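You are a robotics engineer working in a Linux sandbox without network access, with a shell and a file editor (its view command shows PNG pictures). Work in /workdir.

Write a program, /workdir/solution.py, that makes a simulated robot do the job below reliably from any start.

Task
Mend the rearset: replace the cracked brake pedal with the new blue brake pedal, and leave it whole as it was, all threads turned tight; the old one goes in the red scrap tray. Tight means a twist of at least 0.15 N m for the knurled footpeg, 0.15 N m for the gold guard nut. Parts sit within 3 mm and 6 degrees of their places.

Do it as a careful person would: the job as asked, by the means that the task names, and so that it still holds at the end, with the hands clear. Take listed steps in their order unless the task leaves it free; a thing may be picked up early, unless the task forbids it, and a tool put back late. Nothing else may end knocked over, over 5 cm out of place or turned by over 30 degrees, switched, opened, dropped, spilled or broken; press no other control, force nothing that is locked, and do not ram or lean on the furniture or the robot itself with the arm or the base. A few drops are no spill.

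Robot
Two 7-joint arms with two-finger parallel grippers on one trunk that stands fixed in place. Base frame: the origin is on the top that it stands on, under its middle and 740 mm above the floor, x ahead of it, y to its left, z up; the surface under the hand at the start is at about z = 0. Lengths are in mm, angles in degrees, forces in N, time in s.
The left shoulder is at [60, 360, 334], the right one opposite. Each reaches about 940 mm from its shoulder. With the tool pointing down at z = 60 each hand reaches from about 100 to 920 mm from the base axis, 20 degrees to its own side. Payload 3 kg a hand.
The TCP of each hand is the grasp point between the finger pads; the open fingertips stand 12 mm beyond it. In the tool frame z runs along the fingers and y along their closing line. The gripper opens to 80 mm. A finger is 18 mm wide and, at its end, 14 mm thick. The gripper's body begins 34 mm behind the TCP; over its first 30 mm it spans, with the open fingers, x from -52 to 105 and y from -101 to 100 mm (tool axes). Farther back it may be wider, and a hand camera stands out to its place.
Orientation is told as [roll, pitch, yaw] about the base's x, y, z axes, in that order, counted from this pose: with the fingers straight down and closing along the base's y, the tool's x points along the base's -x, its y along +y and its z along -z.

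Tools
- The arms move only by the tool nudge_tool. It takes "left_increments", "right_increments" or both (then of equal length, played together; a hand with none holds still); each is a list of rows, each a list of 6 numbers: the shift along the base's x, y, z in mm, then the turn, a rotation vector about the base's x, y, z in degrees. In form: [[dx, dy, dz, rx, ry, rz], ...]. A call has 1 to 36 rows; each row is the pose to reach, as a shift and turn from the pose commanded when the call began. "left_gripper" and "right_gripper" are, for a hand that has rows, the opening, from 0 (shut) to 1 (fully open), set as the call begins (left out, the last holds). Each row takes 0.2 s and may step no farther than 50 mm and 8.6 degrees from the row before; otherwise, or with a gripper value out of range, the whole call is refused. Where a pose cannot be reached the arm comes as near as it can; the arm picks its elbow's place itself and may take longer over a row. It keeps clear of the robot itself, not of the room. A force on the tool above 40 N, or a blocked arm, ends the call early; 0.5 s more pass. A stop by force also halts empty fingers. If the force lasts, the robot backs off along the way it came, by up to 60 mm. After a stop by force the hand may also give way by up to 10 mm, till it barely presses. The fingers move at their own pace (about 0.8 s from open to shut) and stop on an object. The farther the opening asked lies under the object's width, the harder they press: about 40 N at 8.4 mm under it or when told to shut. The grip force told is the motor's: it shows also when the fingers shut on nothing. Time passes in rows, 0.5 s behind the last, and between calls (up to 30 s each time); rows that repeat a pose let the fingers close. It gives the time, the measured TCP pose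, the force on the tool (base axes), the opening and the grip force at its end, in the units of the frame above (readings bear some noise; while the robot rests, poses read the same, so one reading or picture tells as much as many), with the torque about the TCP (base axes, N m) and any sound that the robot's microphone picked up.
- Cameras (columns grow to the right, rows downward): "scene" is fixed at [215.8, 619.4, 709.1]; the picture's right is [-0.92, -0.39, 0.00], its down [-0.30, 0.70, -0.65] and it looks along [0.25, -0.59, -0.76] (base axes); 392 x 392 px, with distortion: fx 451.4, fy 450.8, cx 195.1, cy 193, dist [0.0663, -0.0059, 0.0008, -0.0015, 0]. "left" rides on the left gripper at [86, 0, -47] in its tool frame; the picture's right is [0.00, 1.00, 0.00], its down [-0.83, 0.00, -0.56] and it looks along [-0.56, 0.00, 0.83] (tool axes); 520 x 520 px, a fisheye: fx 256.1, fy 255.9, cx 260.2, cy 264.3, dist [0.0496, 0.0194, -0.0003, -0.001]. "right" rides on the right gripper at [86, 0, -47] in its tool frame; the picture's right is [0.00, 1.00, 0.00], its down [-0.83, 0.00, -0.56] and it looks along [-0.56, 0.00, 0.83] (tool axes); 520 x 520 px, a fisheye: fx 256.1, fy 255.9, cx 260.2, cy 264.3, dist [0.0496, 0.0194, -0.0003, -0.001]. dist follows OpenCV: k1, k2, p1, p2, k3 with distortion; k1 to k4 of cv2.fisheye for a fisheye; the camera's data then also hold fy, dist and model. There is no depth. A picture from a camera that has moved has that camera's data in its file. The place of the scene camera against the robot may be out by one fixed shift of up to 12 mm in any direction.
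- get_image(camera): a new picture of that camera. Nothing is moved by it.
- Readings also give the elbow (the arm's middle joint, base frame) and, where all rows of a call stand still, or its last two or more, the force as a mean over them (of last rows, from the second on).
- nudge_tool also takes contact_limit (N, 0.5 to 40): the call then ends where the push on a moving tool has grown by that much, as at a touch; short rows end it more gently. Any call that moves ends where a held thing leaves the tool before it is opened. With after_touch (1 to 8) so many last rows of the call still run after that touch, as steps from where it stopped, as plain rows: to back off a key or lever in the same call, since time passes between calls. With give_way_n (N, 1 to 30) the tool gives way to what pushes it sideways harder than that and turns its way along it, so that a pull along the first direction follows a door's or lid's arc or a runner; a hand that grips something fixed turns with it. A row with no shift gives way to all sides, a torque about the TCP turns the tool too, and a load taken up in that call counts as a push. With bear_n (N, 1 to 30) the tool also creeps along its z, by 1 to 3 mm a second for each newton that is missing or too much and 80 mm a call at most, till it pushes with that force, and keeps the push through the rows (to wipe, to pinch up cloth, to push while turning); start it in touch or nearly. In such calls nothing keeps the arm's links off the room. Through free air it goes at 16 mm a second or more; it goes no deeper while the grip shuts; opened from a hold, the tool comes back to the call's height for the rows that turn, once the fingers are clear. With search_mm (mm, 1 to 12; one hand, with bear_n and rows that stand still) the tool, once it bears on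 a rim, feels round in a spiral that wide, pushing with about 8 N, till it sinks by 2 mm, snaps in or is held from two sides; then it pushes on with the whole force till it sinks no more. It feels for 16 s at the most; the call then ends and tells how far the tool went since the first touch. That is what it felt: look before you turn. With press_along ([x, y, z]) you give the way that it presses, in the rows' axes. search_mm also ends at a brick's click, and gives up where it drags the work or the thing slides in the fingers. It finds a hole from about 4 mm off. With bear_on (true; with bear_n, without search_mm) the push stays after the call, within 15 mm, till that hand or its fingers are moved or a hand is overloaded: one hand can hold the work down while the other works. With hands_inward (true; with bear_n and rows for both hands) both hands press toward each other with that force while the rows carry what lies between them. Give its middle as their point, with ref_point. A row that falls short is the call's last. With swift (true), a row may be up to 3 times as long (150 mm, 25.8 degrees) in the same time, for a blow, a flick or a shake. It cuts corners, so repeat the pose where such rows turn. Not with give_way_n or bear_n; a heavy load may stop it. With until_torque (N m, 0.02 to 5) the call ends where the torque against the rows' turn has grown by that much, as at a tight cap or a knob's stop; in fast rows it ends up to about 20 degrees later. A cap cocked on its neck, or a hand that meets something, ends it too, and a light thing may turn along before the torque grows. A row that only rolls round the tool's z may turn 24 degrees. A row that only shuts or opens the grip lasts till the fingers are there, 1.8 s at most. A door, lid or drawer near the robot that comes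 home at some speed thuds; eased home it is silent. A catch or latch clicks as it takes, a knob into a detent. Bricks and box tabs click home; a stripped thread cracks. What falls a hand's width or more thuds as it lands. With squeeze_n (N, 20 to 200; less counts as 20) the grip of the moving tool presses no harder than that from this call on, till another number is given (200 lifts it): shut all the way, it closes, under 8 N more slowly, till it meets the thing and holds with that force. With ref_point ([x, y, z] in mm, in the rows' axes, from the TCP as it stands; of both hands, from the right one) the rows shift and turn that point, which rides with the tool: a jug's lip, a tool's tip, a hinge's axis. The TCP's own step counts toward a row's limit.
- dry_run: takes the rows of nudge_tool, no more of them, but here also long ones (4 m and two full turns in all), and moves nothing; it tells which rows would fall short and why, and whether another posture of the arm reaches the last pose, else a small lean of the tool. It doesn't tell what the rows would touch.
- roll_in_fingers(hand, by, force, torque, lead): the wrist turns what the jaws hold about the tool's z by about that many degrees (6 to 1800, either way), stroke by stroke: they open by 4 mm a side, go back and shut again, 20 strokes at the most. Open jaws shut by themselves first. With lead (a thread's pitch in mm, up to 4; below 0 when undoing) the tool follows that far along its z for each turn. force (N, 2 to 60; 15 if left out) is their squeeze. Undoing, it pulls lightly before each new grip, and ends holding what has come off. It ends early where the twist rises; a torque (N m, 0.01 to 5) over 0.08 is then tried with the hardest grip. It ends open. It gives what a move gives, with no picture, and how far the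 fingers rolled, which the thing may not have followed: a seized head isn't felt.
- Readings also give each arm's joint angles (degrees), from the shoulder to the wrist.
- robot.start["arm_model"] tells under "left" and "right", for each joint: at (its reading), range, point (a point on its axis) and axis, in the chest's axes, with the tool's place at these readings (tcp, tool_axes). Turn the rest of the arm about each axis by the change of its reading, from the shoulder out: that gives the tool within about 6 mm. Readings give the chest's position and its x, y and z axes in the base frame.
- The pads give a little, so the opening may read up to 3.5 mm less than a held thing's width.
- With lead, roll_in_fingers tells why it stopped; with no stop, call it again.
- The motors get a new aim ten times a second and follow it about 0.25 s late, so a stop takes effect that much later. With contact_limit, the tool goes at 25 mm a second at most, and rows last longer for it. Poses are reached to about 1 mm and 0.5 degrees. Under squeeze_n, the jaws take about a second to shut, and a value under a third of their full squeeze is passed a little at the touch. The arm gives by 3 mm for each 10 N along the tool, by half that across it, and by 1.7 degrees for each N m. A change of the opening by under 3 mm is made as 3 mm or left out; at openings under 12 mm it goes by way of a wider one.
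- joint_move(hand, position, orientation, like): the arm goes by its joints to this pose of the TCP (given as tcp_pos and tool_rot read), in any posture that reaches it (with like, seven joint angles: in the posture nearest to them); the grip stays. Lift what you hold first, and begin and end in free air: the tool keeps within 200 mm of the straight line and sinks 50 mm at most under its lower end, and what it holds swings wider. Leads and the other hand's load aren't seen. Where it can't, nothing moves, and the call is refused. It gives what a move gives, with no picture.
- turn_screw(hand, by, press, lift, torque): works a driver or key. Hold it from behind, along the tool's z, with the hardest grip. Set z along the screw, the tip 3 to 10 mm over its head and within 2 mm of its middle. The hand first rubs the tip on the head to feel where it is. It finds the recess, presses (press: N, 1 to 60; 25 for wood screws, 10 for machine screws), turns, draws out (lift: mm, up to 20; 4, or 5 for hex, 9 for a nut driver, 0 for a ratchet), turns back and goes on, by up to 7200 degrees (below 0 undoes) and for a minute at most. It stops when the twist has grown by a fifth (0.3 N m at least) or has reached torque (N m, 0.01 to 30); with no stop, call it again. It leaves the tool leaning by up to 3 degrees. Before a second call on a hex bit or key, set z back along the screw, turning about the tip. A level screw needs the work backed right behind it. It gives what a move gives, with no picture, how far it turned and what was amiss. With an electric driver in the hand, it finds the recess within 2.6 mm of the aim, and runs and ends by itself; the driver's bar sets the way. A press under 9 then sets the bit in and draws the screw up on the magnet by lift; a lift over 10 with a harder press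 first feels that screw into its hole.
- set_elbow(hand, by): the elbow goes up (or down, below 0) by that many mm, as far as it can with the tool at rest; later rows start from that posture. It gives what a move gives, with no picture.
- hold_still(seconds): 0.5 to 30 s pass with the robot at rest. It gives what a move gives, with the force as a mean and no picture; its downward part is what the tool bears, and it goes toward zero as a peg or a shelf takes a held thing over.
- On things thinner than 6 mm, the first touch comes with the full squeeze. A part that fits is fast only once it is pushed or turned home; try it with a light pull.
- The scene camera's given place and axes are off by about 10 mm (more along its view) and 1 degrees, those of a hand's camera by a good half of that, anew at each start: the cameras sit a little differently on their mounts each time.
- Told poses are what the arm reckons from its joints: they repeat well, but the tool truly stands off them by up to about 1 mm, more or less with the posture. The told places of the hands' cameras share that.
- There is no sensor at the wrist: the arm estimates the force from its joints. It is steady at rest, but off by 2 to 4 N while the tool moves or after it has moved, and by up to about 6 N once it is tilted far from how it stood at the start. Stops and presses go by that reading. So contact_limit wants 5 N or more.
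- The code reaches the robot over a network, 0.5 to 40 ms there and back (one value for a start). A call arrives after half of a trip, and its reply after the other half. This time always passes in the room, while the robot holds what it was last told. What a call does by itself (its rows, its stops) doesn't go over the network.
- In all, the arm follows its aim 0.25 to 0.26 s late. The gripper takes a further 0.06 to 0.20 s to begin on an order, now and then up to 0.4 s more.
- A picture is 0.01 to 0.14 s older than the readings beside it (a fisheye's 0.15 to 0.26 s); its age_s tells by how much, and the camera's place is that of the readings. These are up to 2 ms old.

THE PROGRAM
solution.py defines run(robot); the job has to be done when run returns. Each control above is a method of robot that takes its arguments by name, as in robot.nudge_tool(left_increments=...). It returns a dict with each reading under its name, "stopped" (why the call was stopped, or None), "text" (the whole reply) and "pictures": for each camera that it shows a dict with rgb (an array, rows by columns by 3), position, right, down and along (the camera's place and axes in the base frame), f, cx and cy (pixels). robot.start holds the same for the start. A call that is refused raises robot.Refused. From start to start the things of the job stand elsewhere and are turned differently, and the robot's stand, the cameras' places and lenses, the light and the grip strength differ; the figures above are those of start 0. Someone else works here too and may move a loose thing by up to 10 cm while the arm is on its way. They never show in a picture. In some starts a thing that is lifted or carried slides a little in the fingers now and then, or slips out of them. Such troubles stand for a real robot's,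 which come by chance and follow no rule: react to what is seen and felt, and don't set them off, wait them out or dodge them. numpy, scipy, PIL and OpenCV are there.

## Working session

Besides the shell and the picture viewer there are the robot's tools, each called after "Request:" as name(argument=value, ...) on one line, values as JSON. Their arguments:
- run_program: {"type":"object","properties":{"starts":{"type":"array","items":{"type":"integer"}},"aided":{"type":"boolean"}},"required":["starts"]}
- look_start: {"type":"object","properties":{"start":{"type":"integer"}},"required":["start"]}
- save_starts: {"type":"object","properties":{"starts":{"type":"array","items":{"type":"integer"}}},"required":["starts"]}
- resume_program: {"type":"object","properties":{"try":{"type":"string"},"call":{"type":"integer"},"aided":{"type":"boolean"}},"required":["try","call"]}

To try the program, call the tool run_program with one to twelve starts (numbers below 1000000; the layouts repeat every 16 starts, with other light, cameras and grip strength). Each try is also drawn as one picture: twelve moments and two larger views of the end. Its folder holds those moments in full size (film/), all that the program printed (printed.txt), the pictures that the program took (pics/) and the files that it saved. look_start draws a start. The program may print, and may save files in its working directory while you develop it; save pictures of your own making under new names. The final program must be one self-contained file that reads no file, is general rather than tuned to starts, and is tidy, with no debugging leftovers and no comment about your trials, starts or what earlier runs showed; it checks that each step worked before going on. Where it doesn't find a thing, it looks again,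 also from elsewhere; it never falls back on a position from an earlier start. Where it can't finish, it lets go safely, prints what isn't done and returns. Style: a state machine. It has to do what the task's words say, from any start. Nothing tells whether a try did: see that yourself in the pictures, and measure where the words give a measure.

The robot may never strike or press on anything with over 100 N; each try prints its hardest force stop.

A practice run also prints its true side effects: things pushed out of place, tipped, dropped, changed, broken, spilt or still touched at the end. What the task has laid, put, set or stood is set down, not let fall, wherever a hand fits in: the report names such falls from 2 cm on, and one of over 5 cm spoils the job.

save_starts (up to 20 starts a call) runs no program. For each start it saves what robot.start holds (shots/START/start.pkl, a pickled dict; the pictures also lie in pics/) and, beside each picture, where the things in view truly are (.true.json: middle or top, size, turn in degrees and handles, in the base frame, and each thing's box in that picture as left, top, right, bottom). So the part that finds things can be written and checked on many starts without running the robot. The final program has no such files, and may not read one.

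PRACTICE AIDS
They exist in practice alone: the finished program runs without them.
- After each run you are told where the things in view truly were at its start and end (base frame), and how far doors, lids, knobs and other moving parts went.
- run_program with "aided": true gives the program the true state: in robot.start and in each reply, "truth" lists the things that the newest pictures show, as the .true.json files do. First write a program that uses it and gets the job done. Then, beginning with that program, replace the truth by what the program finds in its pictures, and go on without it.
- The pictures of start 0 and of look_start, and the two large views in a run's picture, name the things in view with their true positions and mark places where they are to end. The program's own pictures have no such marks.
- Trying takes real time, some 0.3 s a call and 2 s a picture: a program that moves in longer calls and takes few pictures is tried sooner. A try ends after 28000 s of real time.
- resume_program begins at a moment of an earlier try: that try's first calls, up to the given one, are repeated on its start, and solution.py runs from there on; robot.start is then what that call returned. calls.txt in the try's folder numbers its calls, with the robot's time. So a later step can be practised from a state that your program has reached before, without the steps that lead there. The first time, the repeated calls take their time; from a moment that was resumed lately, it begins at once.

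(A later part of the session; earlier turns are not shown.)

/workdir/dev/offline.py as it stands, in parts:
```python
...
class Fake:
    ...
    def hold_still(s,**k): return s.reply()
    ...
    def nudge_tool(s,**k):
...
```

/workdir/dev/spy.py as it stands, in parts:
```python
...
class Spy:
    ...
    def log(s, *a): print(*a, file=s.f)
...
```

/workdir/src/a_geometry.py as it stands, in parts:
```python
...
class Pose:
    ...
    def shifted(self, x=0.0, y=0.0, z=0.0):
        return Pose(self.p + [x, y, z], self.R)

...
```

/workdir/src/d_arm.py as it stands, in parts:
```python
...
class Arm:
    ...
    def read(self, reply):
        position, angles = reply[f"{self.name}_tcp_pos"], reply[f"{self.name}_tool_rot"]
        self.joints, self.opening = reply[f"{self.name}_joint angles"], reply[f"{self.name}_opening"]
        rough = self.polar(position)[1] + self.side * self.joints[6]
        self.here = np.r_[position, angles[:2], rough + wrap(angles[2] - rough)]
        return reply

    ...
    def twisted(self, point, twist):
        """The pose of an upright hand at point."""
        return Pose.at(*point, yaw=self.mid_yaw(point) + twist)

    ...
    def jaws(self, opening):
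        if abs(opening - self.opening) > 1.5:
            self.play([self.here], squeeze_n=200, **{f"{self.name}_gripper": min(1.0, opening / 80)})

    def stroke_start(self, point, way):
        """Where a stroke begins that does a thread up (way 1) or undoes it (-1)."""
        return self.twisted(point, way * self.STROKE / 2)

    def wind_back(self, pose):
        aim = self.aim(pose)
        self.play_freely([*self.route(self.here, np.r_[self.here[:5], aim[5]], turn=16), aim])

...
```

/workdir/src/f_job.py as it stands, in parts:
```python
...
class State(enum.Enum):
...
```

```bash
cd /workdir && cat dev/spy.py && cat dev/build.sh && cat dev/lg.sh && cat dev/ed.py && ls runs | tail -30 && cat /tmp/hook4.py
```

```text
# ---- development wrapper
import pickle as _pk, time as _tm, traceback as _tb
np.set_printoptions(suppress=True, linewidth=220)
def _P(p): return None if p is None else np.r_[p.p, p.angles].round(2).tolist()
class Spy:
    def __init__(s, robot):
        s.robot, s.start, s.Refused = robot, robot.start, robot.Refused
        s.f = open("log.txt", "w", buffering=1); s.n = 0; s.job = None; s.state = ""; s.t = 0; s.meta = []; s.truth = None; s.dry = False
    def log(s, *a): print(*a, file=s.f)
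    def true(s):
        j = s.job
        if not (s.truth and j.part): return
        key = {"footpeg": "footpeg", "heel guard": "heel", "cracked pedal": "cracked", "blue pedal": "blue"}.get(j.part.name, "nut")
        for t in s.truth:
            if key in t["name"] and "centre" in t:
                s.log("      T", key, t["centre"], t["yaw"], "tilt", t["tilt"], t["foot_top_z"], "inhand", j.arm.pose.inverse()(t["centre"]).round(1), round(wrap(t["yaw"] - j.arm.here[5]), 1))
    def __getattr__(s, name):
        def call(**kw):
            try: r = getattr(s.robot, name)(**kw)
            except s.Refused as e:
                s.log("REFUSED", name, e); raise
            s.n += 1; s.t = r.get("time_s", s.t); s.truth = r.get("truth") or s.truth
            if name == "get_image":
                j = s.job; arm = next(a for a in j.arms if a.name == kw["camera"]) if kw["camera"] != "scene" else j.arm
                s.truth = r.get("truth")
                s.meta.append(dict(n=s.n, cam=kw["camera"], state=s.state, part=j.part and j.part.name, here=arm.here, open=arm.opening, mount=_P(arm.mount), jig=_P(arm.jig), grip=_P(j.grip and j.grip.hand), truth=s.truth,
                                   poses={p.name: (_P(p.pose), p.place) for p in j.parts}, pic={k: v for k, v in r["pictures"][kw["camera"]].items() if k != "rgb"}))
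                _pk.dump(s.meta, open("meta.pkl", "wb"))
                s.log("  %d PIC %s" % (s.n, kw["camera"]))
                return r
            if name == "dry_run":
                if "fall short" in r["text"] or not s.dry: s.log("  %d dry" % s.n, r["text"][:260])
                s.dry = True; return r
            h = kw.get("hand") or next((k.split("_")[0] for k in kw if k.endswith("_increments")), None)
            if h:
                rows = kw.get(h + "_increments"); opt = {k.replace(h + "_", ""): (round(v, 2) if isinstance(v, float) else v) for k, v in kw.items() if not k.endswith("_increments") and k != "hand"}
                skip = ("stopped", "text", "time_s", "truth", "pictures", "chest", "left_", "right_", "arm_model")
                ex = {k[:40]: str(v)[:90] for k, v in r.items() if not k.startswith(skip) and "joints allow" not in k}
                s.log("  %d %.0f %s %s" % (s.n, s.t, h[0].upper(), name[:4]), "%dx%s" % (len(rows), np.round(rows[-1], 1).tolist()) if rows else "", opt or "", "->", r[h + "_tcp_pos"], r[h + "_tool_rot"],
                      "F", r[h + "_force"], "op", r[h + "_opening"], "j", np.round(r[h + "_joint angles"]).astype(int).tolist(), (r["stopped"] or "")[:150], ex or "")
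            return r
        return call
def run(robot):
    spy = Spy(robot); job = spy.job = Job(spy); t0 = _tm.time()
    def wrapped(name, method):
        def state():
            if spy.t > 2300: print("dev stop"); raise StopIteration
            spy.state = name; c0 = _tm.process_time()
            spy.log(name.upper(), job.part.name if job.part else "", "t=%.0f" % spy.t)
            try: nxt = method()
            except Trouble as e:
                spy.log("TROUBLE", e); spy.true(); raise
            if name == "survey":
                for a in job.arms: spy.log("   cal", a.name, _P(a.mount), _P(a.jig))
            if name in ("plan", "sight", "grasp", "carry", "search", "verify", "unscrew") and job.part:
                spy.log("   =", job.arm.name, job.part.name, job.part.place, "pose", _P(job.part.pose), "grip", _P(job.grip and job.grip.hand), "aside" if job.aside else "", "goal", _P(job.goal), job.bound_for, "cpu %.1f" % (_tm.process_time() - c0))
            if name != 'plan': spy.true()
            DEV(job, spy, name, nxt)
            return nxt
        return state
    for st in State:
        if st is not State.DONE: setattr(job, st.name.lower(), wrapped(st.name.lower(), getattr(job, st.name.lower())))
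    try: SETUP(job, spy); job.run()
    except StopIteration: pass
    except Exception:
        spy.log(_tb.format_exc()); print(_tb.format_exc()[-600:])
    print("sim %.0f real %.0f calls %d" % (spy.t, _tm.time() - t0, spy.n))
def DEV(job, spy, name, nxt): pass
def SETUP(job, spy): pass
#!/bin/bash
# usage: build.sh [final | hookfile]
cd /workdir
if [ "$1" = final ]; then cat src/[a-z]_*.py > solution.py
else cat src/[a-z]_*.py dev/spy.py $1 > solution.py; fi
python3 -m pyflakes solution.py 2>/dev/null; python3 -c "import ast;ast.parse(open('solution.py').read())" && wc -l solution.py
#!/bin/bash
# compact view of a log on stdin
sed -E -e 's/stopped in row ([0-9]+) \((left|right) hand\): /S\1 /; s/the force on the tool changed by as much as was asked.*/touch/; s/\[|\]|,|\x27//g; s/ nudg//; s/squeeze_n: 200 //; s/contact_limit/cl/; s/-0\.0 /0 /g; s/\.0\b//g; s/ +/ /g' | cut -c1-${1:-230}
def sub(f,a,b):
    f={'a':'src/a_geometry.py','b':'src/b_things.py','c':'src/c_vision.py','d':'src/d_arm.py','e':'src/e_bench.py','f':'src/f_job.py'}.get(f,f)
    s=open('/workdir/'+f).read(); assert s.count(a)==1,(f,s.count(a),a); open('/workdir/'+f,'w').write(s.replace(a,b))
012_start9
013_start0
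013_start1
013_start10
013_start13
013_start5
013_start9
014_start11
014_start15
014_start16
014_start17
014_start18
014_start21
014_start24
014_start26
014_start4
014_start7
015_start18
016_start1
016_start12
016_start14
016_start15
016_start2
016_start26
016_start3
016_start4
016_start5
016_start7
016_start8
016_start9
def SETUP(job, spy):
    arm = job.arm = job.arms[1]; part = job.part = job.nuts[0]
    c = arm.here.copy(); c[2] = 72.5; mid = arm.mid_yaw(c)
    def spin(yaw, z=None):
        a = arm.here.copy(); b = np.r_[c[:2], a[2] if z is None else z, 0, 0, yaw]
        arm.play([np.r_[a[:5], y] for y in np.linspace(a[5], yaw, int(abs(yaw - a[5]) / 22) + 2)[1:]] )
        arm.play([b, b])
    arm.jaws(32); total = 0
    for i in range(14):
        spin(mid - 110, 72.5 + total / 360)
        r = arm.read(spy.roll_in_fingers(hand="left", by=-220, lead=-1, force=35)); total += abs(r["fingers rolled"])
        if r["stopped"]: break
    spy.true(); print("undo", total, r["stopped"])
    arm.feel(arm.at_height(70), 1.2); spy.true(); arm.jaws(32); spin(mid, 65.3 + 13); arm.jaws(0); spy.true()
    arm.feel(arm.at_height(98), 4, 15); spy.true()
    arm.read(spy.set_elbow(hand="left", by=100)); arm.read(spy.set_elbow(hand="left", by=-40)); arm.read(spy.set_elbow(hand="left", by=100))
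    for dx, dy in ((2.5, 0), (0, -3.5), (-1.5, 1.5)):
        arm.go(np.r_[c[0] + dx, c[1] + dy, 95, 0, 0, mid])
        arm.feel(arm.at_height(74), 1.0)
        r = arm.read(spy.nudge_tool(left_increments=[[0] * 6] * 5, bear_n=8, search_mm=5)); spy.log(r["text"][:500]); spy.true()
        if dx >= 0: arm.feel(arm.at_height(95), 4, 15)
    total = 0
    for i in range(14):
        if i: spin(mid + 110, 78.3 - total / 360)
        r = arm.read(spy.roll_in_fingers(hand="left", by=220 if i else 110, lead=1, force=15, torque=0.3)); total += abs(r["fingers rolled"])
        if r["stopped"]: break
    spy.true(); print("do", total, r["stopped"])
    def breakaway():
        spin(mid); arm.jaws(0); t0 = arm.read(spy.hold_still(seconds=1))["left_torque"][2]; ts = []
        for k in range(14):
            r = arm.read(spy.nudge_tool(left_increments=[[0, 0, 0, 0, 0, 0.35]] * 2)); ts.append("%.1f:%.2f" % (arm.here[5] - mid, r["left_torque"][2] - t0))
        print(" ".join(ts)); arm.jaws(32)
    breakaway()
    for tq in (0.5, 0.8, 1.3):
        spin(mid + 110); r = arm.read(spy.roll_in_fingers(hand="left", by=220, lead=1, force=15, torque=tq)); print(tq, r["fingers rolled"], r["stopped"], r.get("sound"))
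        breakaway()
    raise StopIteration
```

```bash
cd /workdir && cat src/c_vision.py
```

```text
# ---------------------------------------------------------------------------- seeing

def camera_pose(picture):
    left, _, right = np.linalg.svd(np.array([picture["right"], picture["down"], picture["along"]], float).T)
    return Pose(picture["position"], left @ right)


class View:
    """A fisheye picture, its colours taken relative to the green of the table."""

    def __init__(self, picture, mount):
        self.told = camera_pose(picture)
        self.camera = self.told * mount
        self.focal = np.array([picture["f"], picture["fy"]])
        self.centre = np.array([picture["cx"], picture["cy"]])
        self.lens = picture["dist"]
        image = cv2.GaussianBlur(np.asarray(picture["rgb"], np.float32), (0, 0), 0.7)
        r, g, b = image.transpose(2, 0, 1)
        green = (2 * g - r - b > 0.22 * g) & (g > 0.98 * np.maximum(r, b)) & (np.minimum(r, b) > 0.6 * g) & (g > 50)
        table = np.median(image[green], 0) if green.sum() > 2000 else [112, 135, 115]
        self.image = image / np.float32(table)
        r, g, b = self.image.transpose(2, 0, 1)
        light = (r + g + b + 0.05) / 3
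        u, v = (r - g) / (3 * light), (b - g) / (3 * light)
        self.classes = {
            "table": ramp(u + v, 0.07, 0.04) * ramp(np.abs(u - v), 0.09, 0.06) * ramp(light, 0.3, 0.4),
            "gold": ramp(v, 0.02, -0.18) * ramp(u, 0.0, 0.06),
            "blue": ramp(v - u, 0.14, 0.42),
            "navy": ramp(v, 0.02, 0.10) * ramp(u, 0.12, 0.07) * ramp(light, 0.95, 0.75),
            "grey": ramp(u + v, 0.02, 0.09) * ramp(np.abs(u - v), 0.12, 0.08) * ramp(light, 0.5, 0.7),
            "red": ramp(u, 0.10, 0.30) * ramp(v, -0.1, -0.05),
            "rust": ramp(u, 0.08, 0.18) * ramp(u, 0.52, 0.38) * ramp(v, -0.1, -0.05),
            "black": ramp(light, 0.75, 0.45) * ramp(np.abs(u - v), 0.2, 0.12),
            "steel": ramp(light, 0.4, 0.9),
        }

    def stretch(self, angle):
        return 1 + sum(k * angle ** (2 * i + 2) for i, k in enumerate(self.lens))

    def project(self, points, camera=None):
        camera = camera or self.camera
        q = (np.asarray(points, float) - camera.p) @ camera.R
        off = np.hypot(q[..., 0], q[..., 1]) + 1e-9
        angle = np.arctan2(off, q[..., 2])
        return q[..., :2] * (angle * self.stretch(angle) / off)[..., None] * self.focal + self.centre

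    def shows(self, pixels, rim=4):
        size = np.array(self.image.shape[1::-1]) - 1
        return (((pixels > rim) & (pixels < size - rim)).all(-1)
                & (np.linalg.norm(pixels - self.centre, axis=-1) < 1.14 * self.focal[0] - rim))

    @staticmethod
    def sample(image, pixels):
        pixels = pixels.astype(np.float32)
        return cv2.remap(image, pixels[..., 0], pixels[..., 1], cv2.INTER_LINEAR)

    def ignore(self, prisms, pose):
        """Wipes a known thing from the class maps."""
        for prism in prisms:
            if prism.colour:
                hull = cv2.convexHull(np.int32(np.rint(self.project(pose(prism.corners())))))
                cv2.fillConvexPoly(self.classes[prism.colour], hull, 0)
                cv2.polylines(self.classes[prism.colour], [hull], True, 0, thickness=9)

    def from_above(self, colour, xs, ys, z):
        """The class map on a level grid: rows along y, columns along x."""
        x, y = np.meshgrid(xs, ys)
        pixels = self.project(np.stack([x, y, np.full(x.shape, z)], -1))
        return self.sample(self.classes[colour], pixels) * self.shows(pixels)

    def edges(self, prisms, pose, reach, fine):
        """Looks for the outline within reach pixels of where pose puts it.

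        Returns the model's points, the normals in the picture, the pixels found, and how many
        points were in view.
        """
        eye = pose.inverse()(self.camera.p)
        hulls = [cv2.convexHull(np.float32(self.project(pose(prism.corners())))) for prism in prisms]
        found, in_view = [(np.zeros((0, 3)), np.zeros((0, 2)), np.zeros((0, 2)))], 0
        for prism in prisms:
            points, tangents, outward = prism.silhouette(eye, fine)
            if not len(points) or not (fine or prism.colour):
                continue
            pixels = self.project(pose(points))
            along = self.project(pose(points + 0.1 * tangents)) - pixels
            normals = np.c_[along[:, 1], -along[:, 0]] / (np.linalg.norm(along, axis=1)[:, None] + 1e-9)
            normals *= np.sign((normals * (self.project(pose(points + 0.1 * outward)) - pixels)).sum(1))[:, None]
            good = self.shows(pixels)
            for other, hull in zip(prisms, hulls):
                if other is not prism and prism.colour and other.colour == prism.colour:
                    good &= [cv2.pointPolygonTest(hull, pixel, True) < 0.5 for pixel in pixels.tolist()]
            in_view += good.sum()
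            if prism.colour:
                offsets = np.arange(-reach - 3, reach + 3.1, 0.5)
                profile = self.sample(self.classes[prism.colour], pixels[:, None] + offsets[:, None] * normals[:, None])
                windows = np.lib.stride_tricks.sliding_window_view(profile, 13, axis=1)
                fall = windows[..., :6].mean(2) - windows[..., 7:].mean(2)
                best = (fall * (1 - 0.15 * np.abs(offsets[6:-6]) / reach)).argmax(1)
                pixels = pixels + offsets[6:-6][best, None] * normals
                good &= fall[np.arange(len(best)), best] > 0.4
            offsets = np.arange(-3, 3.1, 0.5)
            for _ in range(3):
                profile = self.sample(self.image, pixels[:, None] + offsets[:, None] * normals[:, None])
                contrast = profile[:, 1:4].mean(1) - profile[:, -4:-1].mean(1)
                fall = np.einsum("ijk,ik->ij", profile[:, :-1] - profile[:, 1:], contrast)
                weights = np.maximum(fall, 0) ** 2 * np.hanning(14)[1:-1]
                pixels = pixels + (weights @ (offsets[:-1] + 0.25) / (weights.sum(1) + 1e-12))[:, None] * normals
            good &= self.shows(pixels) & (np.linalg.norm(contrast, axis=1) > 0.15)
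            found.append((points[good], normals[good], pixels[good]))
        return (*(np.concatenate(column) for column in zip(*found)), in_view)

    def misfit(self, edges, pose, camera=None):
        points, normals, pixels, _ = edges
        return ((pixels - self.project(pose(points), camera)) * normals).sum(1)


LEVEL = (0, 1, 5)


def fit(views, prisms, pose, free=LEVEL, reaches=(12, 7, 4, 2, 2, 2)):
    """Fits the free ones of x, y, z and the three turns. Returns the pose and the share of outline that agrees."""
    def step(values):
        full = np.zeros(6)
        full[list(free)] = values
        return pose.moved(full)

    def misfits(values):
        trial = step(values)
        return np.concatenate([view.misfit(found, trial) for view, found in zip(views, edges)] + [0.1 * values])

    for reach in reaches:
        edges = [view.edges(prisms, pose, reach, fine=reach <= 2) for view in views]
        result = least_squares(misfits, np.zeros(len(free)), loss="cauchy", f_scale=max(0.4, reach / 5))
        pose = step(result.x)
    agreeing = (np.abs(result.fun[:-len(free)]) < 1.0).sum()
    return pose, agreeing / max(20, sum(found[3] for found in edges))


def match(views, prisms, stances, centre, radius, cell=2.5, allowed=None):
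    """Slides the prisms, in each stance, over the pictures as seen from above. Returns the best score and its pose."""
    groups = {}
    for prism in prisms:
        if prism.colour:
            groups.setdefault(prism.colour, []).append(prism)
    half = int(max(np.linalg.norm(prism.corners(), axis=1).max() for prism in prisms) / cell) + 5
    count = int(radius / cell)
    offsets = np.arange(-count - half, count + half + 1) * cell
    x, y = np.meshgrid(centre[0] + offsets[half:-half], centre[1] + offsets[half:-half])
    barred = np.zeros(x.shape, bool) if allowed is None else ~allowed(np.stack([x, y], -1))

    @functools.cache
    def seen(colour, z):
        return sum(view.from_above(colour, centre[0] + offsets, centre[1] + offsets, z) for view in views) / len(views)

    best_pose, best_score = None, -np.inf
    for stance in stances:
        score = 0
        for colour, group in groups.items():
            inside = np.zeros((2 * half + 1,) * 2, np.uint8)
            for prism in group:
                corners = np.rint(stance(prism.corners())[:, :2] / cell + half).astype(np.int32)
                cv2.fillConvexPoly(inside, cv2.convexHull(corners), 1)
            around = cv2.dilate(inside, np.ones((7, 7), np.uint8)) - inside
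            template = (inside / inside.sum() - around / around.sum()).astype(np.float32)
            top = max(stance(group[0].level(z))[:, 2].mean() for z in (group[0].z0, group[0].z1))
            score = score + cv2.matchTemplate(seen(colour, round(top)), template, cv2.TM_CCORR) / len(groups)
        score[barred] = -1
        i = np.unravel_index(score.argmax(), score.shape)
        if score[i] > best_score:
            best_pose, best_score = stance.shifted(x[i], y[i]), score[i]
    return best_score, best_pose


def find(view, prisms, stances, centre, radius, cell):
    """The pose of a thing that stands on the table within radius of centre, or None."""
    score, pose = match([view], prisms, stances, centre, radius, cell)
    if score < 0.3:
        return None
    pose, agreement = fit([view], prisms, pose, LEVEL if len(stances) > 1 else LEVEL[:2])
    return pose if agreement > 0.3 else None


def recognise(views, part, centre, bench):
    """The pose of a part near centre, however it lies and on whatever it lies; None if it isn't there."""
    highest = min(66, bench.heights[bench.cells(block_points(-60, 60, -60, 60, 0) + centre)].max())
    found = []
    for shape, stances in part.rests:
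        levels = [match(views, shape, [stance.shifted(z=z) for stance in stances], centre, 60, part.cell)
                  for z in np.arange(0, highest + 1, 6)]
        for (score, pose), flat in ((levels[0], True), (max(levels, key=first), False)):
            pose, agreement = fit(views, shape, pose, LEVEL if flat else range(6))
            under = bench.heights[bench.cells(pose(part.corners))]
            borne = np.median(under) == 0 if flat else -3 < part.lowest(pose) < under.max() + 6
            if score > 0.45 and agreement > 0.3 and borne:
                found.append((score + agreement + 0.15 * flat, pose))
    return max(found, key=first)[1] if found else None


def calibrate(views, mount, jig):
    """Fits the camera's true place on its hand and the jig's pose to pictures of the whole rearset."""
    def unpack(values):
        return mount * Pose.at(*values[:6]), jig.moved(np.r_[values[6:8], 0, 0, 0, values[8]])

    def misfits(values):
        trial_mount, trial_jig = unpack(values)
        return np.concatenate([view.misfit(found, trial_jig, view.told * trial_mount)
                               for view, found in zip(views, edges)] + [0.1 * values])

    for reach in (25, 16, 10, 6, 3, 2, 2):
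        prisms = [PLATE] + FITTED_NUTS + (PLATE_BOLTS + BRACKET_BOLTS if reach < 8 else [])
        edges = [view.edges(prisms, jig, reach, fine=False) for view in views]
        result = least_squares(misfits, np.zeros(9), loss="cauchy", f_scale=max(0.4, reach / 5))
        mount, jig = unpack(result.x)
        for view in views:
            view.camera = view.told * mount
    return mount, jig, (np.abs(result.fun) < 1.0).sum() / max(1, sum(found[3] for found in edges))
```

```bash
cd /workdir && ls runs/016_start9; grep -n "TIGHTEN" runs/016_start9/log.txt | head; for s in 9 4 8; do echo == $s; awk '/^TIGHTEN/{c++} c>=1&&c<=1' runs/016_start$s/log.txt | grep -E "roll|TIGHT|TROUB| T " | tail -9 | sed -E 's/j \[[^]]*\]//' | dev/lg.sh 420; done
```

```text
calls.txt
film.png
log.txt
meta.pkl
printed.txt
solution.py
643:TIGHTEN guard nut 2 t=993
792:TIGHTEN guard nut 2 t=1437
940:TIGHTEN guard nut 2 t=1862
1089:TIGHTEN guard nut 2 t=2290
1306:TIGHTEN guard nut 2 t=2770
1379:TIGHTEN guard nut 1 t=3003
1527:TIGHTEN guard nut 1 t=3429
1675:TIGHTEN guard nut 1 t=3863
1823:TIGHTEN guard nut 1 t=4305
1972:TIGHTEN guard nut 1 t=4747
== 9
 T nut 320 -251 8 53 tilt 0 0 15 inhand -45.2 -0.9 -61.2 67.5
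 T nut 460 30 8 -23 tilt 0 0 15 inhand 62.2 308. -7.1 -8
 T nut 320 -251 8 53 tilt 0 0 15 inhand -0.3 0.3 -5.7 68
 T nut 460 30 8 -23 tilt 0 0 15 inhand 62. 306.7 -19.1 -8
 T nut 320 -251 19 53 tilt 0 12 27 inhand -0.4 -0.9 -6.3 68
 T nut 460 30 8 -23 tilt 0 0 15 inhand 212. 168. -100.4 -18
 T nut 233 -120 99 63 tilt 0 92 107 inhand -0.4 -0.6 -6.7 68
 T nut 460 30 8 -23 tilt 0 0 15 inhand 213.2 168.1 -71.8 -18.2
 T nut 232 -120 72 63 tilt 0 65 80 inhand -1.1 -0.2 -6.1 67.8
== 4
 T nut 420 -171 8 68 tilt 0 0 15 inhand -45.2 -0.7 -61.7 68.1
 T nut 140 -130 8 -22 tilt 0 0 15 inhand -280.3 40.5 -4.6 -22
 T nut 420 -171 8 68 tilt 0 0 15 inhand -0.3 -0.5 -6.1 68
 T nut 140 -130 8 -22 tilt 0 0 15 inhand -280.5 40.3 -16.9 -22
 T nut 420 -171 19 68 tilt 0 12 27 inhand -0.4 -0.7 -6.9 68
 T nut 140 -130 8 -22 tilt 0 0 15 inhand -164.2 -47.2 -97.2 -26.2
 T nut 299 -71 100 72 tilt 0 92 107 inhand -0.7 -0.1 -6.3 67.8
 T nut 140 -130 8 -22 tilt 0 0 15 inhand -163.6 -46.9 -70.2 -26.2
 T nut 299 -71 72 72 tilt 0 65 80 inhand -0.2 0.2 -7.3 67.8
== 8
 T nut 305 -60 67 -29 tilt 0 59 74 inhand -198.7 -130.2 -13.3 -28.9
 T nut 459 70 8 -22 tilt 0 0 15 inhand -0.2 -0.6 -6.7 -22
 T nut 305 -60 67 -29 tilt 0 59 74 inhand -154. -130.4 53.3 -29
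 T nut 458 70 19 -22 tilt 0 12 27 inhand -0.2 -0.1 -7. -22
 T nut 305 -60 67 -29 tilt 0 59 74 inhand -153.1 -130. 42. -29
 T nut 295 -11 99 -15 tilt 0 92 107 inhand -0.1 0. -7.2 -22.4
 T nut 305 -60 67 -29 tilt 0 59 74 inhand 3.5 -49.9 -39.1 -36.4
 T nut 295 -11 72 -15 tilt 0 65 80 inhand -0. -0.2 -8. -22.4
 T nut 305 -60 67 -29 tilt 0 59 74 inhand 3.6 -50.1 -12.8 -36.4
```

```bash
cd /workdir && sed -n 643,700p runs/016_start9/log.txt | grep -E "roll|TIGHT|TROUB| T " | sed -E 's/j \[[^]]*\]//' | dev/lg.sh 330; for s in 4 8 5 15; do echo == $s; grep -E "roll.*torque|TIGHT" runs/016_start$s/log.txt | sed -E 's/j \[[^]]*\]//' | dev/lg.sh 400 | sed -E 's/.*-> //' | awk '/TIGHT/{print prev2; print prev; print; n=0; next} {prev2=prev; prev=++n" "$0} END{print prev2; print prev}'; done
```

```text
TIGHTEN guard nut 2 t=993
 444 1002 L roll {by: 220 lead: 1 force: 15 torque: 0.3} -> 232.5 -119.8 78.1 0 0.1 134.9 F -2.8 0.3 1.8 op 32.1 {stops so far: 1 the hardest at 43 N fingers rolled: 220 strokes: 2}
 446 1015 L roll {by: 220 lead: 1 force: 15 torque: 0.3} -> 232.2 -119.3 78.3 -0.2 0 135.2 F -0.4 -1.9 1.7 op 32.1 {stops so far: 1 the hardest at 43 N fingers rolled: 220 strokes: 2}
 448 1028 L roll {by: 220 lead: 1 force: 15 torque: 0.3} -> 231.9 -119.2 76.1 -0.1 0.1 134.9 F -0.8 0.3 1.4 op 32.1 {stops so far: 1 the hardest at 43 N fingers rolled: 220 strokes: 2}
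 450 1040 L roll {by: 220 lead: 1 force: 15 torque: 0.3} -> 232.1 -119.4 76.3 -0.3 0.1 134.8 F -1.6 0.1 0.6 op 32.1 {stops so far: 1 the hardest at 43 N fingers rolled: 220 strokes: 2}
 452 1054 L roll {by: 220 lead: 1 force: 15 torque: 0.3} -> 231.8 -118.8 76.3 -0.3 0 134.6 F -0.5 -0.6 2 op 32.1 {stops so far: 1 the hardest at 43 N fingers rolled: 220 strokes: 2}
 454 1066 L roll {by: 220 lead: 1 force: 15 torque: 0.3} -> 232.4 -119.4 74.5 -0.3 0 135.1 F 0.3 0.9 2.2 op 32.1 {stops so far: 1 the hardest at 43 N fingers rolled: 220 strokes: 2}
 456 1080 L roll {by: 220 lead: 1 force: 15 torque: 0.3} -> 232.5 -119.7 75.2 -0.3 0 134.8 F -1.1 1.3 0.6 op 32.1 {stops so far: 1 the hardest at 43 N fingers rolled: 220 strokes: 2}
 458 1092 L roll {by: 220 lead: 1 force: 15 torque: 0.3} -> 232 -119.1 74.7 -0.3 0 135 F 0 0.4 1.4 op 32.1 {stops so far: 1 the hardest at 43 N fingers rolled: 220 strokes: 2}
 460 1105 L roll {by: 220 lead: 1 force: 15 torque: 0.3} -> 231.8 -119.3 74.6 -0.1 0.1 134.7 F -1.4 -0.2 1.6 op 32.1 {stops so far: 1 the hardest at 43 N fingers rolled: 220 strokes: 2}
 462 1120 L roll {by: 220 lead: 1 force: 15 torque: 0.3} -> 232.2 -119.6 76.2 0 0 134.8 F 1.1 0.7 1 op 32.1 {stops so far: 1 the hardest at 43 N fingers rolled: 220 strokes: 2}
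 464 1134 L roll {by: 220 lead: 1 force: 15 torque: 0.3} -> 232.7 -119.9 75.3 0 -0.2 135 F -1.9 0.4 1.6 op 32.2 {stops so far: 1 the hardest at 43 N fingers rolled: 220 strokes: 2}
 466 1149 L roll {by: 220 lead: 1 force: 15 torque: 0.3} -> 235.2 -120.7 75.7 0 -0.2 135.2 F -0.7 -0.3 1.2 op 32.2 {stops so far: 1 the hardest at 43 N fingers rolled: 220 strokes: 2}
 468 1165 L roll {by: 220 lead: 1 force: 15 torque: 0.3} -> 234.2 -119.9 76.7 0.1 0 134.6 F -0.1 1.2 1.9 op 32.1 {stops so far: 1 the hardest at 43 N fingers rolled: 220 strokes: 2}
 470 1179 L roll {by: 220 lead: 1 force: 15 torque: 0.3} -> 232.6 -119.6 75.2 0 0 135 F 0.9 0.2 2.1 op 32.2 {stops so far: 1 the hardest at 43 N fingers rolled: 220 strokes: 2}
 472 1193 L roll {by: 220 lead: 1 force: 15 torque: 0.3} -> 233.2 -118.7 76.1 0 -0.2 134.8 F -1.3 1 0.4 op 32.3 {stops so far: 1 the hardest at 43 N fingers rolled: 220 strokes: 2}
 474 1207 L roll {by: 220 lead: 1 force: 15 torque: 0.3} -> 232.1 -119.6 76 0 -0.1 135.2 F -0.7 0 2 op 32.3 {stops so far: 1 the hardest at 43 N fingers rolled: 220 strokes: 2}
 476 1220 L roll {by: 220 lead: 1 force: 15 torque: 0.3} -> 233.2 -119 74.5 0.1 -0.2 134.7 F -0.5 1.5 2.9 op 32.3 {stops so far: 1 the hardest at 43 N fingers rolled: 220 strokes: 2}
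TROUBLE the guard nut 2 is not tight after 10.4 turns: it turns on and on
 T nut 460 30 8 -23 tilt 0 0 15 inhand 212.2 169.4 -65.9 -18
 T nut 232 -120 67 -27 tilt 0 59 74 inhand -2.1 -0.2 -8.5 -22
 T nut 460 30 8 -23 tilt 0 0 15 inhand 212.5 169.9 -111.2 -18
 T nut 232 -120 67 -27 tilt 0 59 74 inhand -1.7 0.3 -53.8 -22
 T nut 460 30 8 -23 tilt 0 0 15 inhand 212.5 169.9 -111.2 -18
 T nut 232 -120 67 -27 tilt 0 59 74 inhand -1.7 0.3 -53.8 -22
== 4


TIGHTEN guard nut 2 t=760
16 298.7 -70.5 75.4 0 -0.1 144.7 F 0.9 2.2 2.1 op 31.7 {fingers rolled: 220 strokes: 3}
17 299.1 -70.5 75.3 0.1 0.2 144.5 F 0.1 1.7 1.5 op 32 {fingers rolled: 220 strokes: 3}
TIGHTEN guard nut 2 t=1231
16 299.4 -70.3 76 -0.1 -0.1 145 F 0.6 1.4 0.6 op 32 {fingers rolled: 220 strokes: 3}
17 299 -70.3 76 0 0.1 145.2 F -0.1 2.9 1.5 op 32 {fingers rolled: 220 strokes: 3}
TIGHTEN guard nut 2 t=1732
16 299.5 -71.2 74.9 0.3 -0.5 -20.2 F -0.9 -0.3 1.2 op 32 {fingers rolled: 220 strokes: 3}
17 299.2 -71.3 76.8 0.6 0.1 -13.8 F -1 -0.3 0.4 op 31.7 {fingers rolled: 220 strokes: 3}
TIGHTEN guard nut 2 t=2213
9 299.9 -71.1 75.1 -0.1 0.3 144.2 F 0.5 3.3 2.4 op 33 {fingers rolled: 220 strokes: 2}
10 299.7 -71.1 75.2 0.1 -0.4 -95.6 F 0.4 3.2 1.7 op 33 the twist at the wrist rose to the torque asked for {fingers rolled: 149 strokes: 3}
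TIGHTEN guard nut 1 t=2372
9 285 -22.4 75.5 -0.3 0 145.8 F 1.9 2.6 1.7 op 33 {fingers rolled: 220 strokes: 2}
10 285.4 -22.6 74.8 0.1 0.6 -98.8 F 1.8 1.9 1 op 33 the twist at the wrist rose to the torque asked for {fingers rolled: 144 strokes: 3}
TIGHTEN footpeg t=2530
6 252.4 -103.4 104.1 -0.2 0.2 137.2 F 1.1 3.1 1.5 op 35.3 {fingers rolled: 220 strokes: 2}
7 252.5 -103.2 104.3 0 -0.1 -80 F 0.2 2.1 2.5 op 36.6 the twist at the wrist rose to the torque asked for {fingers rolled: 109 strokes: 3}
== 8


TIGHTEN guard nut 2 t=764
9 306.3 -60.3 75.7 -0.2 0.3 146.4 F -1.1 -0.3 -0.8 op 32.1 {fingers rolled: 220 strokes: 2}
10 305.8 -60.2 75.1 0.1 0.3 -86.3 F -0.9 -0.3 -1.1 op 31.6 the twist at the wrist rose to the torque asked for {fingers rolled: 132 strokes: 4}
TIGHTEN guard nut 1 t=961
9 295.3 -10.9 75.3 0 0.1 147.3 F -0.2 0 -0.6 op 32.1 {fingers rolled: 220 strokes: 2}
10 295.3 -10.5 74.3 -0.1 -0.3 -97.7 F 0.6 0.4 -0.8 op 31.6 the twist at the wrist rose to the torque asked for {fingers rolled: 145 strokes: 4}
TIGHTEN footpeg t=1127
6 256.4 -88.7 104.8 0 0.1 138.6 F 0 0.7 -0.9 op 35.9 {fingers rolled: 220 strokes: 2}
7 256.2 -88.8 105 0 0.3 -67.6 F -0.4 0.6 -1.5 op 35.6 the twist at the wrist rose to the torque asked for {fingers rolled: 108 strokes: 3}
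== 5


TIGHTEN guard nut 2 t=884
16 275.2 45.3 74.6 0 0.1 -2 F 0.1 -1 -0.8 op 33 {fingers rolled: 220 strokes: 3}
17 275.1 45.3 75.2 0 0 -1.3 F -0.1 -0.8 -0.1 op 33.3 {fingers rolled: 220 strokes: 3}
TIGHTEN guard nut 2 t=1381
16 275.4 45.2 74.5 0 0 -1.8 F -1.4 -1.4 0 op 31.7 {fingers rolled: 220 strokes: 3}
17 274.6 45.2 75 0 -0.1 -7.3 F 0.2 -1.4 0.7 op 32.5 {fingers rolled: 220 strokes: 3}
TIGHTEN guard nut 2 t=1939
16 275.9 44.5 76.3 0 0.4 150.2 F 0.1 1.5 0.6 op 31.7 {fingers rolled: 220 strokes: 3}
17 275 45.2 75.2 0 0.4 150.6 F -0.1 2.5 -1.6 op 31.7 {fingers rolled: 220 strokes: 3}
TIGHTEN guard nut 2 t=2510
16 274.3 45.4 75.1 0 0 -2.9 F 0.7 -2.2 -0.2 op 32.5 {fingers rolled: 220 strokes: 2}
17 275.3 45.5 75.2 0 -0.2 -1.8 F 0.2 0.4 -0.8 op 31.7 {fingers rolled: 220 strokes: 3}
TIGHTEN guard nut 2 t=2973
16 274.5 45.4 74.6 0 0.4 149.7 F -0.7 1.6 -1.9 op 31.7 {fingers rolled: 220 strokes: 2}
17 276 45 77.2 0 0.6 150.4 F -1.5 2.9 -0.1 op 31.7 {fingers rolled: 220 strokes: 3}
TIGHTEN guard nut 2 t=3482
16 274.9 45.2 75.2 0.1 -0.1 -2.7 F 0 0.5 -0.1 op 31.5 {fingers rolled: 220 strokes: 2}
17 274.7 45.2 75 0.1 -0.1 -2.9 F -0.2 -1 -0.7 op 31.7 {fingers rolled: 220 strokes: 2}
TIGHTEN guard nut 2 t=3944
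15 274.9 45.2 76.1 -0.2 0.1 150.5 F -1.7 1.5 -2.2 op 31.7 {fingers rolled: 220 strokes: 3}
16 275.3 45.1 75.3 -0.1 -0.2 -85.4 F -1.9 1.6 0.3 op 32 the twist at the wrist rose to the torque asked for {fingers rolled: 156 strokes: 4}
TIGHTEN guard nut 1 t=4232
9 270.4 95.7 74.3 0.1 0.3 119.9 F 0.5 -1 -1.7 op 32 {fingers rolled: 220 strokes: 3}
10 271 95.2 75.4 -0.1 -0.1 161.8 F 1.1 -0.4 -0.5 op 32 the twist at the wrist rose to the torque asked for {fingers rolled: 175 strokes: 4}
TIGHTEN footpeg t=4486
6 221.2 23.2 105 0 0.1 1.9 F 0 -0.9 -1.1 op 35.9 {fingers rolled: 220 strokes: 2}
7 222.1 23.5 104 -0.1 -0.3 -166 F 0.3 -0.7 -0.9 op 35.9 the twist at the wrist rose to the torque asked for {fingers rolled: 145 strokes: 4}
== 15


TIGHTEN guard nut 2 t=803
10 254.4 66.4 74.3 0 0 0.8 F 1.6 1.1 -0.7 op 33 {fingers rolled: 220 strokes: 2}
11 254 66.1 74.8 0 -0.1 174.8 F 0.5 -0.4 -1.9 op 32 the twist at the wrist rose to the torque asked for {fingers rolled: 106 strokes: 3}
TIGHTEN guard nut 1 t=982
16 248 116.5 75.6 0 0 3.4 F -0.2 -1.3 -1.4 op 33.3 {fingers rolled: 220 strokes: 2}
17 246.9 116.2 74.9 0.1 -0.1 4.4 F 2.2 0.8 -0.8 op 33.3 {fingers rolled: 220 strokes: 3}
TIGHTEN guard nut 1 t=1454
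14 247 116.3 74.3 0 0.2 4 F 0.4 -0.1 -0.2 op 34 {fingers rolled: 220 strokes: 4}
15 248.3 116 75.1 0 -0.5 148.3 F -0.3 -0.3 -1.1 op 34 the twist at the wrist rose to the torque asked for {fingers rolled: 136 strokes: 3}
TIGHTEN footpeg t=1694
6 202 42 104.5 -0.1 0 5.7 F 0.3 1.2 -0.8 op 36 {fingers rolled: 220 strokes: 2}
7 202.1 41.9 104.3 0 0.2 156.7 F 0.6 0.3 -1.4 op 36 the twist at the wrist rose to the torque asked for {fingers rolled: 109 strokes: 3}
```

```bash
cd /workdir && cat > /tmp/hook5.py <<'EOF'
def DEV(job, spy, name, nxt):
    if name != "grasp" or nxt is not State.UNSCREW: return
    arm, part = job.arm, job.part; h = arm.name
    def ty():
        key = "footpeg" if part is job.footpeg else "nut"
        t = min((t for t in spy.truth if key in t["name"] and "centre" in t), key=lambda t: np.linalg.norm(np.array(t["centre"][:2]) - arm.here[:2]))
        return t["yaw"]
    def ramp_(way, n, step, tag):
        arm.jaws(0); t0 = arm.read(spy.hold_still(seconds=1))[h + "_torque"][2]; y0 = arm.here[5]; ts = []; m = 0
        for k in range(n):
            r = arm.read(spy.robot.nudge_tool(**{h + "_increments": [[0, 0, 0, 0, 0, -way * step]] * 3})); spy.truth = r["truth"]
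            tq = r[h + "_torque"][2] - t0; m = max(m, abs(tq))
            ts.append("%.1f:%.2f:%d" % (arm.here[5] - y0, tq, ty()) + (" SOUND %s" % r["sound"] if r.get("sound") else ""))
        spy.log("X ramp", part.name, tag, "t0 %.2f" % t0, " ".join(ts)); arm.jaws(job.grip.width + 12)
        return m
    def roll(way, by, dz=0, **o):
        arm.wind_back(job.stroke_start(0, way).shifted(z=dz))
        r = arm.read(spy.roll_in_fingers(hand=h, by=way * by, lead=way * part.pitch, **o))
        return r
    spy.log("X", part.name, "initial yaw", ty())
    m = ramp_(-1, 16, 0.6, "initial")
    spy.log("X R", part.name, "initial breakaway %.2f" % m)
    cfgs = [(35, 0.22, 0), (60, 0.25, 0)] if part is job.footpeg else [(35, 0.2, 0), (60, 0.2, 0), (60, 0.25, 0), (15, 0.2, 0), (35, 0.25, 0), (60, 0.3, 0), (35, 0.25, -1.5), (25, 0.22, 0)]
    for force, tq, dz in cfgs:
        roll(-1, 130, force=35)
        for i in range(2):
            r = roll(1, 220, dz, force=force, torque=tq)
            if r["stopped"]: break
        y = ty()
        arm.wind_back(arm.twisted(job.stroke_start(0, 1).p, 0))
        m = ramp_(-1, 14, 0.6, "f%d t%.2f" % (force, tq))
        spy.log("X R", part.name, "f%d t%.2f dz%.1f:" % (force, tq, dz), "calls", i + 1, r["fingers rolled"], "strokes", r.get("strokes"), (r["stopped"] or "NONE")[:60], r.get("sound") or "", "yaw", y, "break %.2f" % m)
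    if part is job.footpeg:
        arm.wind_back(job.stroke_start(0, -1)); arm.jaws(0); return
    arm.wind_back(arm.twisted(job.stroke_start(0, 1).p, 0))
    m = ramp_(1, 40, 1.2, "slip")
    spy.log("X R slip torque %.2f" % m)
    raise StopIteration
EOF
dev/build.sh /tmp/hook5.py
```

```text
1413 solution.py
```

Request:
run_program(starts=[9,4,5,15,8,26], aided=true)

```text
start 9: the program ran to its end; ended at 912 s after 406 calls; force stops 0; side effects: none; picture: runs/017_start9/film.png
truly, at the start (base frame, mm): blue brake pedal middle [258.0, -330.0, 23.0], turned 71.0 degrees; heel guard middle [214.0, -89.0, 64.0], turned -102.0 degrees; knurled footpeg middle [176.0, -133.0, 87.0], turned -102.0 degrees; gold guard nut middle [237.0, -70.0, 66.0], turned -102.0 degrees; gold guard nut middle [232.0, -120.0, 66.0], turned -102.0 degrees; cracked brake pedal middle [164.0, -170.0, 53.0], turned -102.0 degrees; red scrap tray top [285.0, 90.0, 4.0], turned -102.0 degrees; awning silicone spray can middle [464.0, -684.0, 107.0], turned -102.0 degrees; awning copper paste tin middle [345.0, -664.0, 34.0], turned -102.0 degrees; steel drip pan middle [292.0, -648.0, 10.0], turned -102.0 degrees; rearset leaflet middle [503.0, -305.0, 133.0], turned -98.0 degrees; red scrap tray middle [285.0, 90.0, 15.0], turned -102.0 degrees; awning degreaser can middle [662.0, 255.0, 107.0], turned -102.0 degrees
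truly, at the end (base frame, mm): blue brake pedal middle [258.0, -330.0, 23.0], turned 71.0 degrees; heel guard middle [214.0, -89.0, 64.0], turned -102.0 degrees; knurled footpeg middle [340.0, -91.0, 40.0], turned 0.0 degrees; gold guard nut middle [237.0, -70.0, 66.0], turned -129.0 degrees; gold guard nut middle [232.0, -120.0, 66.0], turned -102.0 degrees; cracked brake pedal middle [164.0, -169.0, 53.0], turned -102.0 degrees; red scrap tray top [285.0, 90.0, 4.0], turned -102.0 degrees; red scrap tray middle [285.0, 90.0, 15.0], turned -102.0 degrees; awning silicone spray can middle [464.0, -684.0, 107.0], turned -102.0 degrees; rearset leaflet middle [503.0, -305.0, 133.0], turned -98.0 degrees; awning copper paste tin middle [345.0, -664.0, 34.0], turned -102.0 degrees; steel drip pan middle [491.0, 291.0, 10.0], turned -102.0 degrees; steel drip pan middle [292.0, -648.0, 10.0], turned -102.0 degrees
sim 912 real 1400 calls 194

start 4: the program ran to its end; ended at 887 s after 408 calls; force stops 0; side effects: none; picture: runs/017_start4/film.png
truly, at the start (base frame, mm): blue brake pedal middle [417.0, -222.0, 23.0], turned -100.0 degrees; heel guard middle [270.0, -49.0, 64.0], turned -81.0 degrees; knurled footpeg middle [252.0, -103.0, 87.0], turned -81.0 degrees; gold guard nut middle [285.0, -23.0, 66.0], turned -81.0 degrees; gold guard nut middle [299.0, -71.0, 66.0], turned -81.0 degrees; cracked brake pedal middle [254.0, -142.0, 53.0], turned -81.0 degrees; red scrap tray top [271.0, 143.0, 4.0], turned -81.0 degrees; awning copper paste tin middle [603.0, -536.0, 34.0], turned -81.0 degrees; awning silicone spray can middle [720.0, -512.0, 107.0], turned -81.0 degrees; steel drip pan middle [548.0, -541.0, 10.0], turned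 -81.0 degrees; awning degreaser can middle [562.0, 435.0, 107.0], turned -81.0 degrees; rearset leaflet middle [613.0, -118.0, 133.0], turned -78.0 degrees
truly, at the end (base frame, mm): blue brake pedal middle [417.0, -222.0, 23.0], turned -100.0 degrees; heel guard middle [270.0, -49.0, 64.0], turned -81.0 degrees; knurled footpeg middle [400.0, -10.0, 40.0], turned -105.0 degrees; gold guard nut middle [285.0, -23.0, 66.0], turned -108.0 degrees; gold guard nut middle [299.0, -71.0, 66.0], turned -80.0 degrees; cracked brake pedal middle [254.0, -142.0, 53.0], turned -80.0 degrees; red scrap tray top [271.0, 143.0, 4.0], turned -81.0 degrees; red scrap tray middle [271.0, 143.0, 15.0], turned -81.0 degrees; rearset leaflet middle [613.0, -118.0, 133.0], turned -78.0 degrees; awning copper paste tin middle [603.0, -536.0, 34.0], turned -81.0 degrees; awning silicone spray can middle [720.0, -512.0, 107.0], turned -81.0 degrees; steel drip pan middle [390.0, 406.0, 10.0], turned -81.0 degrees; steel drip pan middle [548.0, -541.0, 10.0], turned -81.0 degrees
sim 887 real 1324 calls 196

start 5: the program ran to its end; ended at 892 s after 407 calls; force stops 0; side effects: none; picture: runs/017_start5/film.png
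truly, at the start (base frame, mm): blue brake pedal middle [359.0, -304.0, 23.0], turned 156.0 degrees; heel guard middle [252.0, 73.0, 64.0], turned -92.0 degrees; knurled footpeg middle [222.0, 23.0, 87.0], turned -92.0 degrees; gold guard nut middle [271.0, 95.0, 66.0], turned -92.0 degrees; gold guard nut middle [275.0, 45.0, 66.0], turned -92.0 degrees; cracked brake pedal middle [217.0, -15.0, 53.0], turned -92.0 degrees; red scrap tray top [291.0, 261.0, 4.0], turned -92.0 degrees; rearset leaflet middle [563.0, 24.0, 133.0], turned -104.0 degrees; awning degreaser can middle [635.0, 488.0, 107.0], turned -92.0 degrees; awning silicone spray can middle [599.0, -472.0, 107.0], turned -92.0 degrees; red scrap tray middle [291.0, 261.0, 15.0], turned -92.0 degrees
truly, at the end (base frame, mm): blue brake pedal middle [359.0, -304.0, 23.0], turned 156.0 degrees; heel guard middle [252.0, 73.0, 64.0], turned -92.0 degrees; knurled footpeg middle [381.0, 70.0, 40.0], turned -11.0 degrees; gold guard nut middle [271.0, 95.0, 66.0], turned -121.0 degrees; gold guard nut middle [275.0, 45.0, 66.0], turned -92.0 degrees; cracked brake pedal middle [216.0, -15.0, 53.0], turned -92.0 degrees; red scrap tray top [291.0, 261.0, 4.0], turned -92.0 degrees; red scrap tray middle [291.0, 261.0, 15.0], turned -92.0 degrees; rearset leaflet middle [563.0, 24.0, 133.0], turned -104.0 degrees; awning degreaser can middle [635.0, 488.0, 107.0], turned -92.0 degrees; steel drip pan middle [460.0, 494.0, 10.0], turned -92.0 degrees
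sim 892 real 1386 calls 195

start 15: the program ran to its end; ended at 911 s after 408 calls; force stops 0; side effects: none; picture: runs/017_start15/film.png
truly, at the start (base frame, mm): blue brake pedal middle [215.0, -221.0, 23.0], turned -88.0 degrees; heel guard middle [229.0, 93.0, 64.0], turned -90.0 degrees; knurled footpeg middle [202.0, 42.0, 87.0], turned -90.0 degrees; gold guard nut middle [248.0, 116.0, 66.0], turned -90.0 degrees; gold guard nut middle [254.0, 66.0, 66.0], turned -90.0 degrees; cracked brake pedal middle [198.0, 4.0, 53.0], turned -90.0 degrees; red scrap tray top [261.0, 282.0, 4.0], turned -90.0 degrees; awning silicone spray can middle [599.0, -436.0, 107.0], turned -90.0 degrees; awning degreaser can middle [595.0, 524.0, 107.0], turned -90.0 degrees; steel drip pan middle [420.0, 523.0, 10.0], turned -90.0 degrees; awning copper paste tin middle [479.0, -442.0, 34.0], turned -90.0 degrees; steel drip pan middle [424.0, -437.0, 10.0], turned -90.0 degrees; red scrap tray middle [261.0, 282.0, 15.0], turned -90.0 degrees; rearset leaflet middle [539.0, -3.0, 133.0], turned -78.0 degrees
truly, at the end (base frame, mm): blue brake pedal middle [215.0, -221.0, 23.0], turned -88.0 degrees; heel guard middle [229.0, 93.0, 64.0], turned -90.0 degrees; knurled footpeg middle [340.0, -50.0, 40.0], turned -150.0 degrees; gold guard nut middle [248.0, 116.0, 66.0], turned -115.0 degrees; gold guard nut middle [254.0, 66.0, 66.0], turned -90.0 degrees; cracked brake pedal middle [198.0, 4.0, 53.0], turned -89.0 degrees; red scrap tray top [261.0, 282.0, 4.0], turned -90.0 degrees; red scrap tray middle [261.0, 282.0, 15.0], turned -90.0 degrees; rearset leaflet middle [539.0, -3.0, 133.0], turned -78.0 degrees; awning degreaser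 can middle [595.0, 524.0, 107.0], turned -90.0 degrees; steel drip pan middle [420.0, 523.0, 10.0], turned -90.0 degrees
sim 911 real 1396 calls 196

start 8: the program ran to its end; ended at 915 s after 407 calls; force stops 0; side effects: none; picture: runs/017_start8/film.png
truly, at the start (base frame, mm): blue brake pedal middle [402.0, -293.0, 23.0], turned 145.0 degrees; heel guard middle [279.0, -35.0, 64.0], turned -85.0 degrees; knurled footpeg middle [256.0, -89.0, 87.0], turned -85.0 degrees; gold guard nut middle [295.0, -11.0, 66.0], turned -85.0 degrees; gold guard nut middle [305.0, -60.0, 66.0], turned -85.0 degrees; cracked brake pedal middle [255.0, -127.0, 53.0], turned -85.0 degrees; red scrap tray top [293.0, 156.0, 4.0], turned -85.0 degrees; rearset leaflet middle [615.0, -43.0, 133.0], turned -84.0 degrees; awning silicone spray can middle [694.0, -530.0, 107.0], turned -85.0 degrees; awning copper paste tin middle [575.0, -546.0, 34.0], turned -85.0 degrees; awning degreaser can middle [604.0, 426.0, 107.0], turned -85.0 degrees; steel drip pan middle [520.0, -546.0, 10.0], turned -85.0 degrees; red scrap tray middle [293.0, 156.0, 15.0], turned -85.0 degrees
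truly, at the end (base frame, mm): blue brake pedal middle [402.0, -293.0, 23.0], turned 145.0 degrees; heel guard middle [279.0, -35.0, 64.0], turned -85.0 degrees; knurled footpeg middle [420.0, -91.0, 40.0], turned -111.0 degrees; gold guard nut middle [305.0, -60.0, 66.0], turned -85.0 degrees; cracked brake pedal middle [255.0, -127.0, 53.0], turned -85.0 degrees; red scrap tray middle [293.0, 156.0, 15.0], turned -85.0 degrees; rearset leaflet middle [615.0, -43.0, 133.0], turned -84.0 degrees; awning silicone spray can middle [694.0, -530.0, 107.0], turned -85.0 degrees; awning copper paste tin middle [575.0, -546.0, 34.0], turned -85.0 degrees; steel drip pan middle [520.0, -546.0, 10.0], turned -85.0 degrees; steel drip pan middle [430.0, 410.0, 10.0], turned -85.0 degrees
sim 915 real 1364 calls 195

start 26: the program ran to its end; ended at 921 s after 411 calls; force stops 0; side effects: none; picture: runs/017_start26/film.png
truly, at the start (base frame, mm): blue brake pedal middle [332.0, -225.0, 23.0], turned 96.0 degrees; heel guard middle [265.0, 115.0, 64.0], turned -92.0 degrees; knurled footpeg middle [235.0, 65.0, 87.0], turned -92.0 degrees; gold guard nut middle [284.0, 137.0, 66.0], turned -92.0 degrees; gold guard nut middle [288.0, 87.0, 66.0], turned -92.0 degrees; cracked brake pedal middle [229.0, 27.0, 53.0], turned -92.0 degrees; red scrap tray top [305.0, 302.0, 4.0], turned -92.0 degrees; rearset leaflet middle [577.0, -32.0, 133.0], turned -97.0 degrees; awning degreaser can middle [649.0, 528.0, 107.0], turned -92.0 degrees; steel drip pan middle [474.0, 536.0, 10.0], turned -92.0 degrees; red scrap tray middle [305.0, 302.0, 15.0], turned -92.0 degrees; awning silicone spray can middle [610.0, -431.0, 107.0], turned -92.0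 degrees
truly, at the end (base frame, mm): blue brake pedal middle [332.0, -225.0, 23.0], turned 96.0 degrees; heel guard middle [265.0, 115.0, 64.0], turned -92.0 degrees; knurled footpeg middle [378.0, 130.0, 40.0], turned 152.0 degrees; gold guard nut middle [284.0, 137.0, 66.0], turned -118.0 degrees; gold guard nut middle [288.0, 87.0, 66.0], turned -92.0 degrees; cracked brake pedal middle [229.0, 27.0, 53.0], turned -92.0 degrees; red scrap tray top [305.0, 302.0, 4.0], turned -92.0 degrees; red scrap tray middle [305.0, 302.0, 15.0], turned -92.0 degrees; rearset leaflet middle [577.0, -32.0, 133.0], turned -97.0 degrees; awning degreaser can middle [649.0, 528.0, 107.0], turned -92.0 degrees; steel drip pan middle [474.0, 536.0, 10.0], turned -92.0 degrees
sim 920 real 1375 calls 199
```

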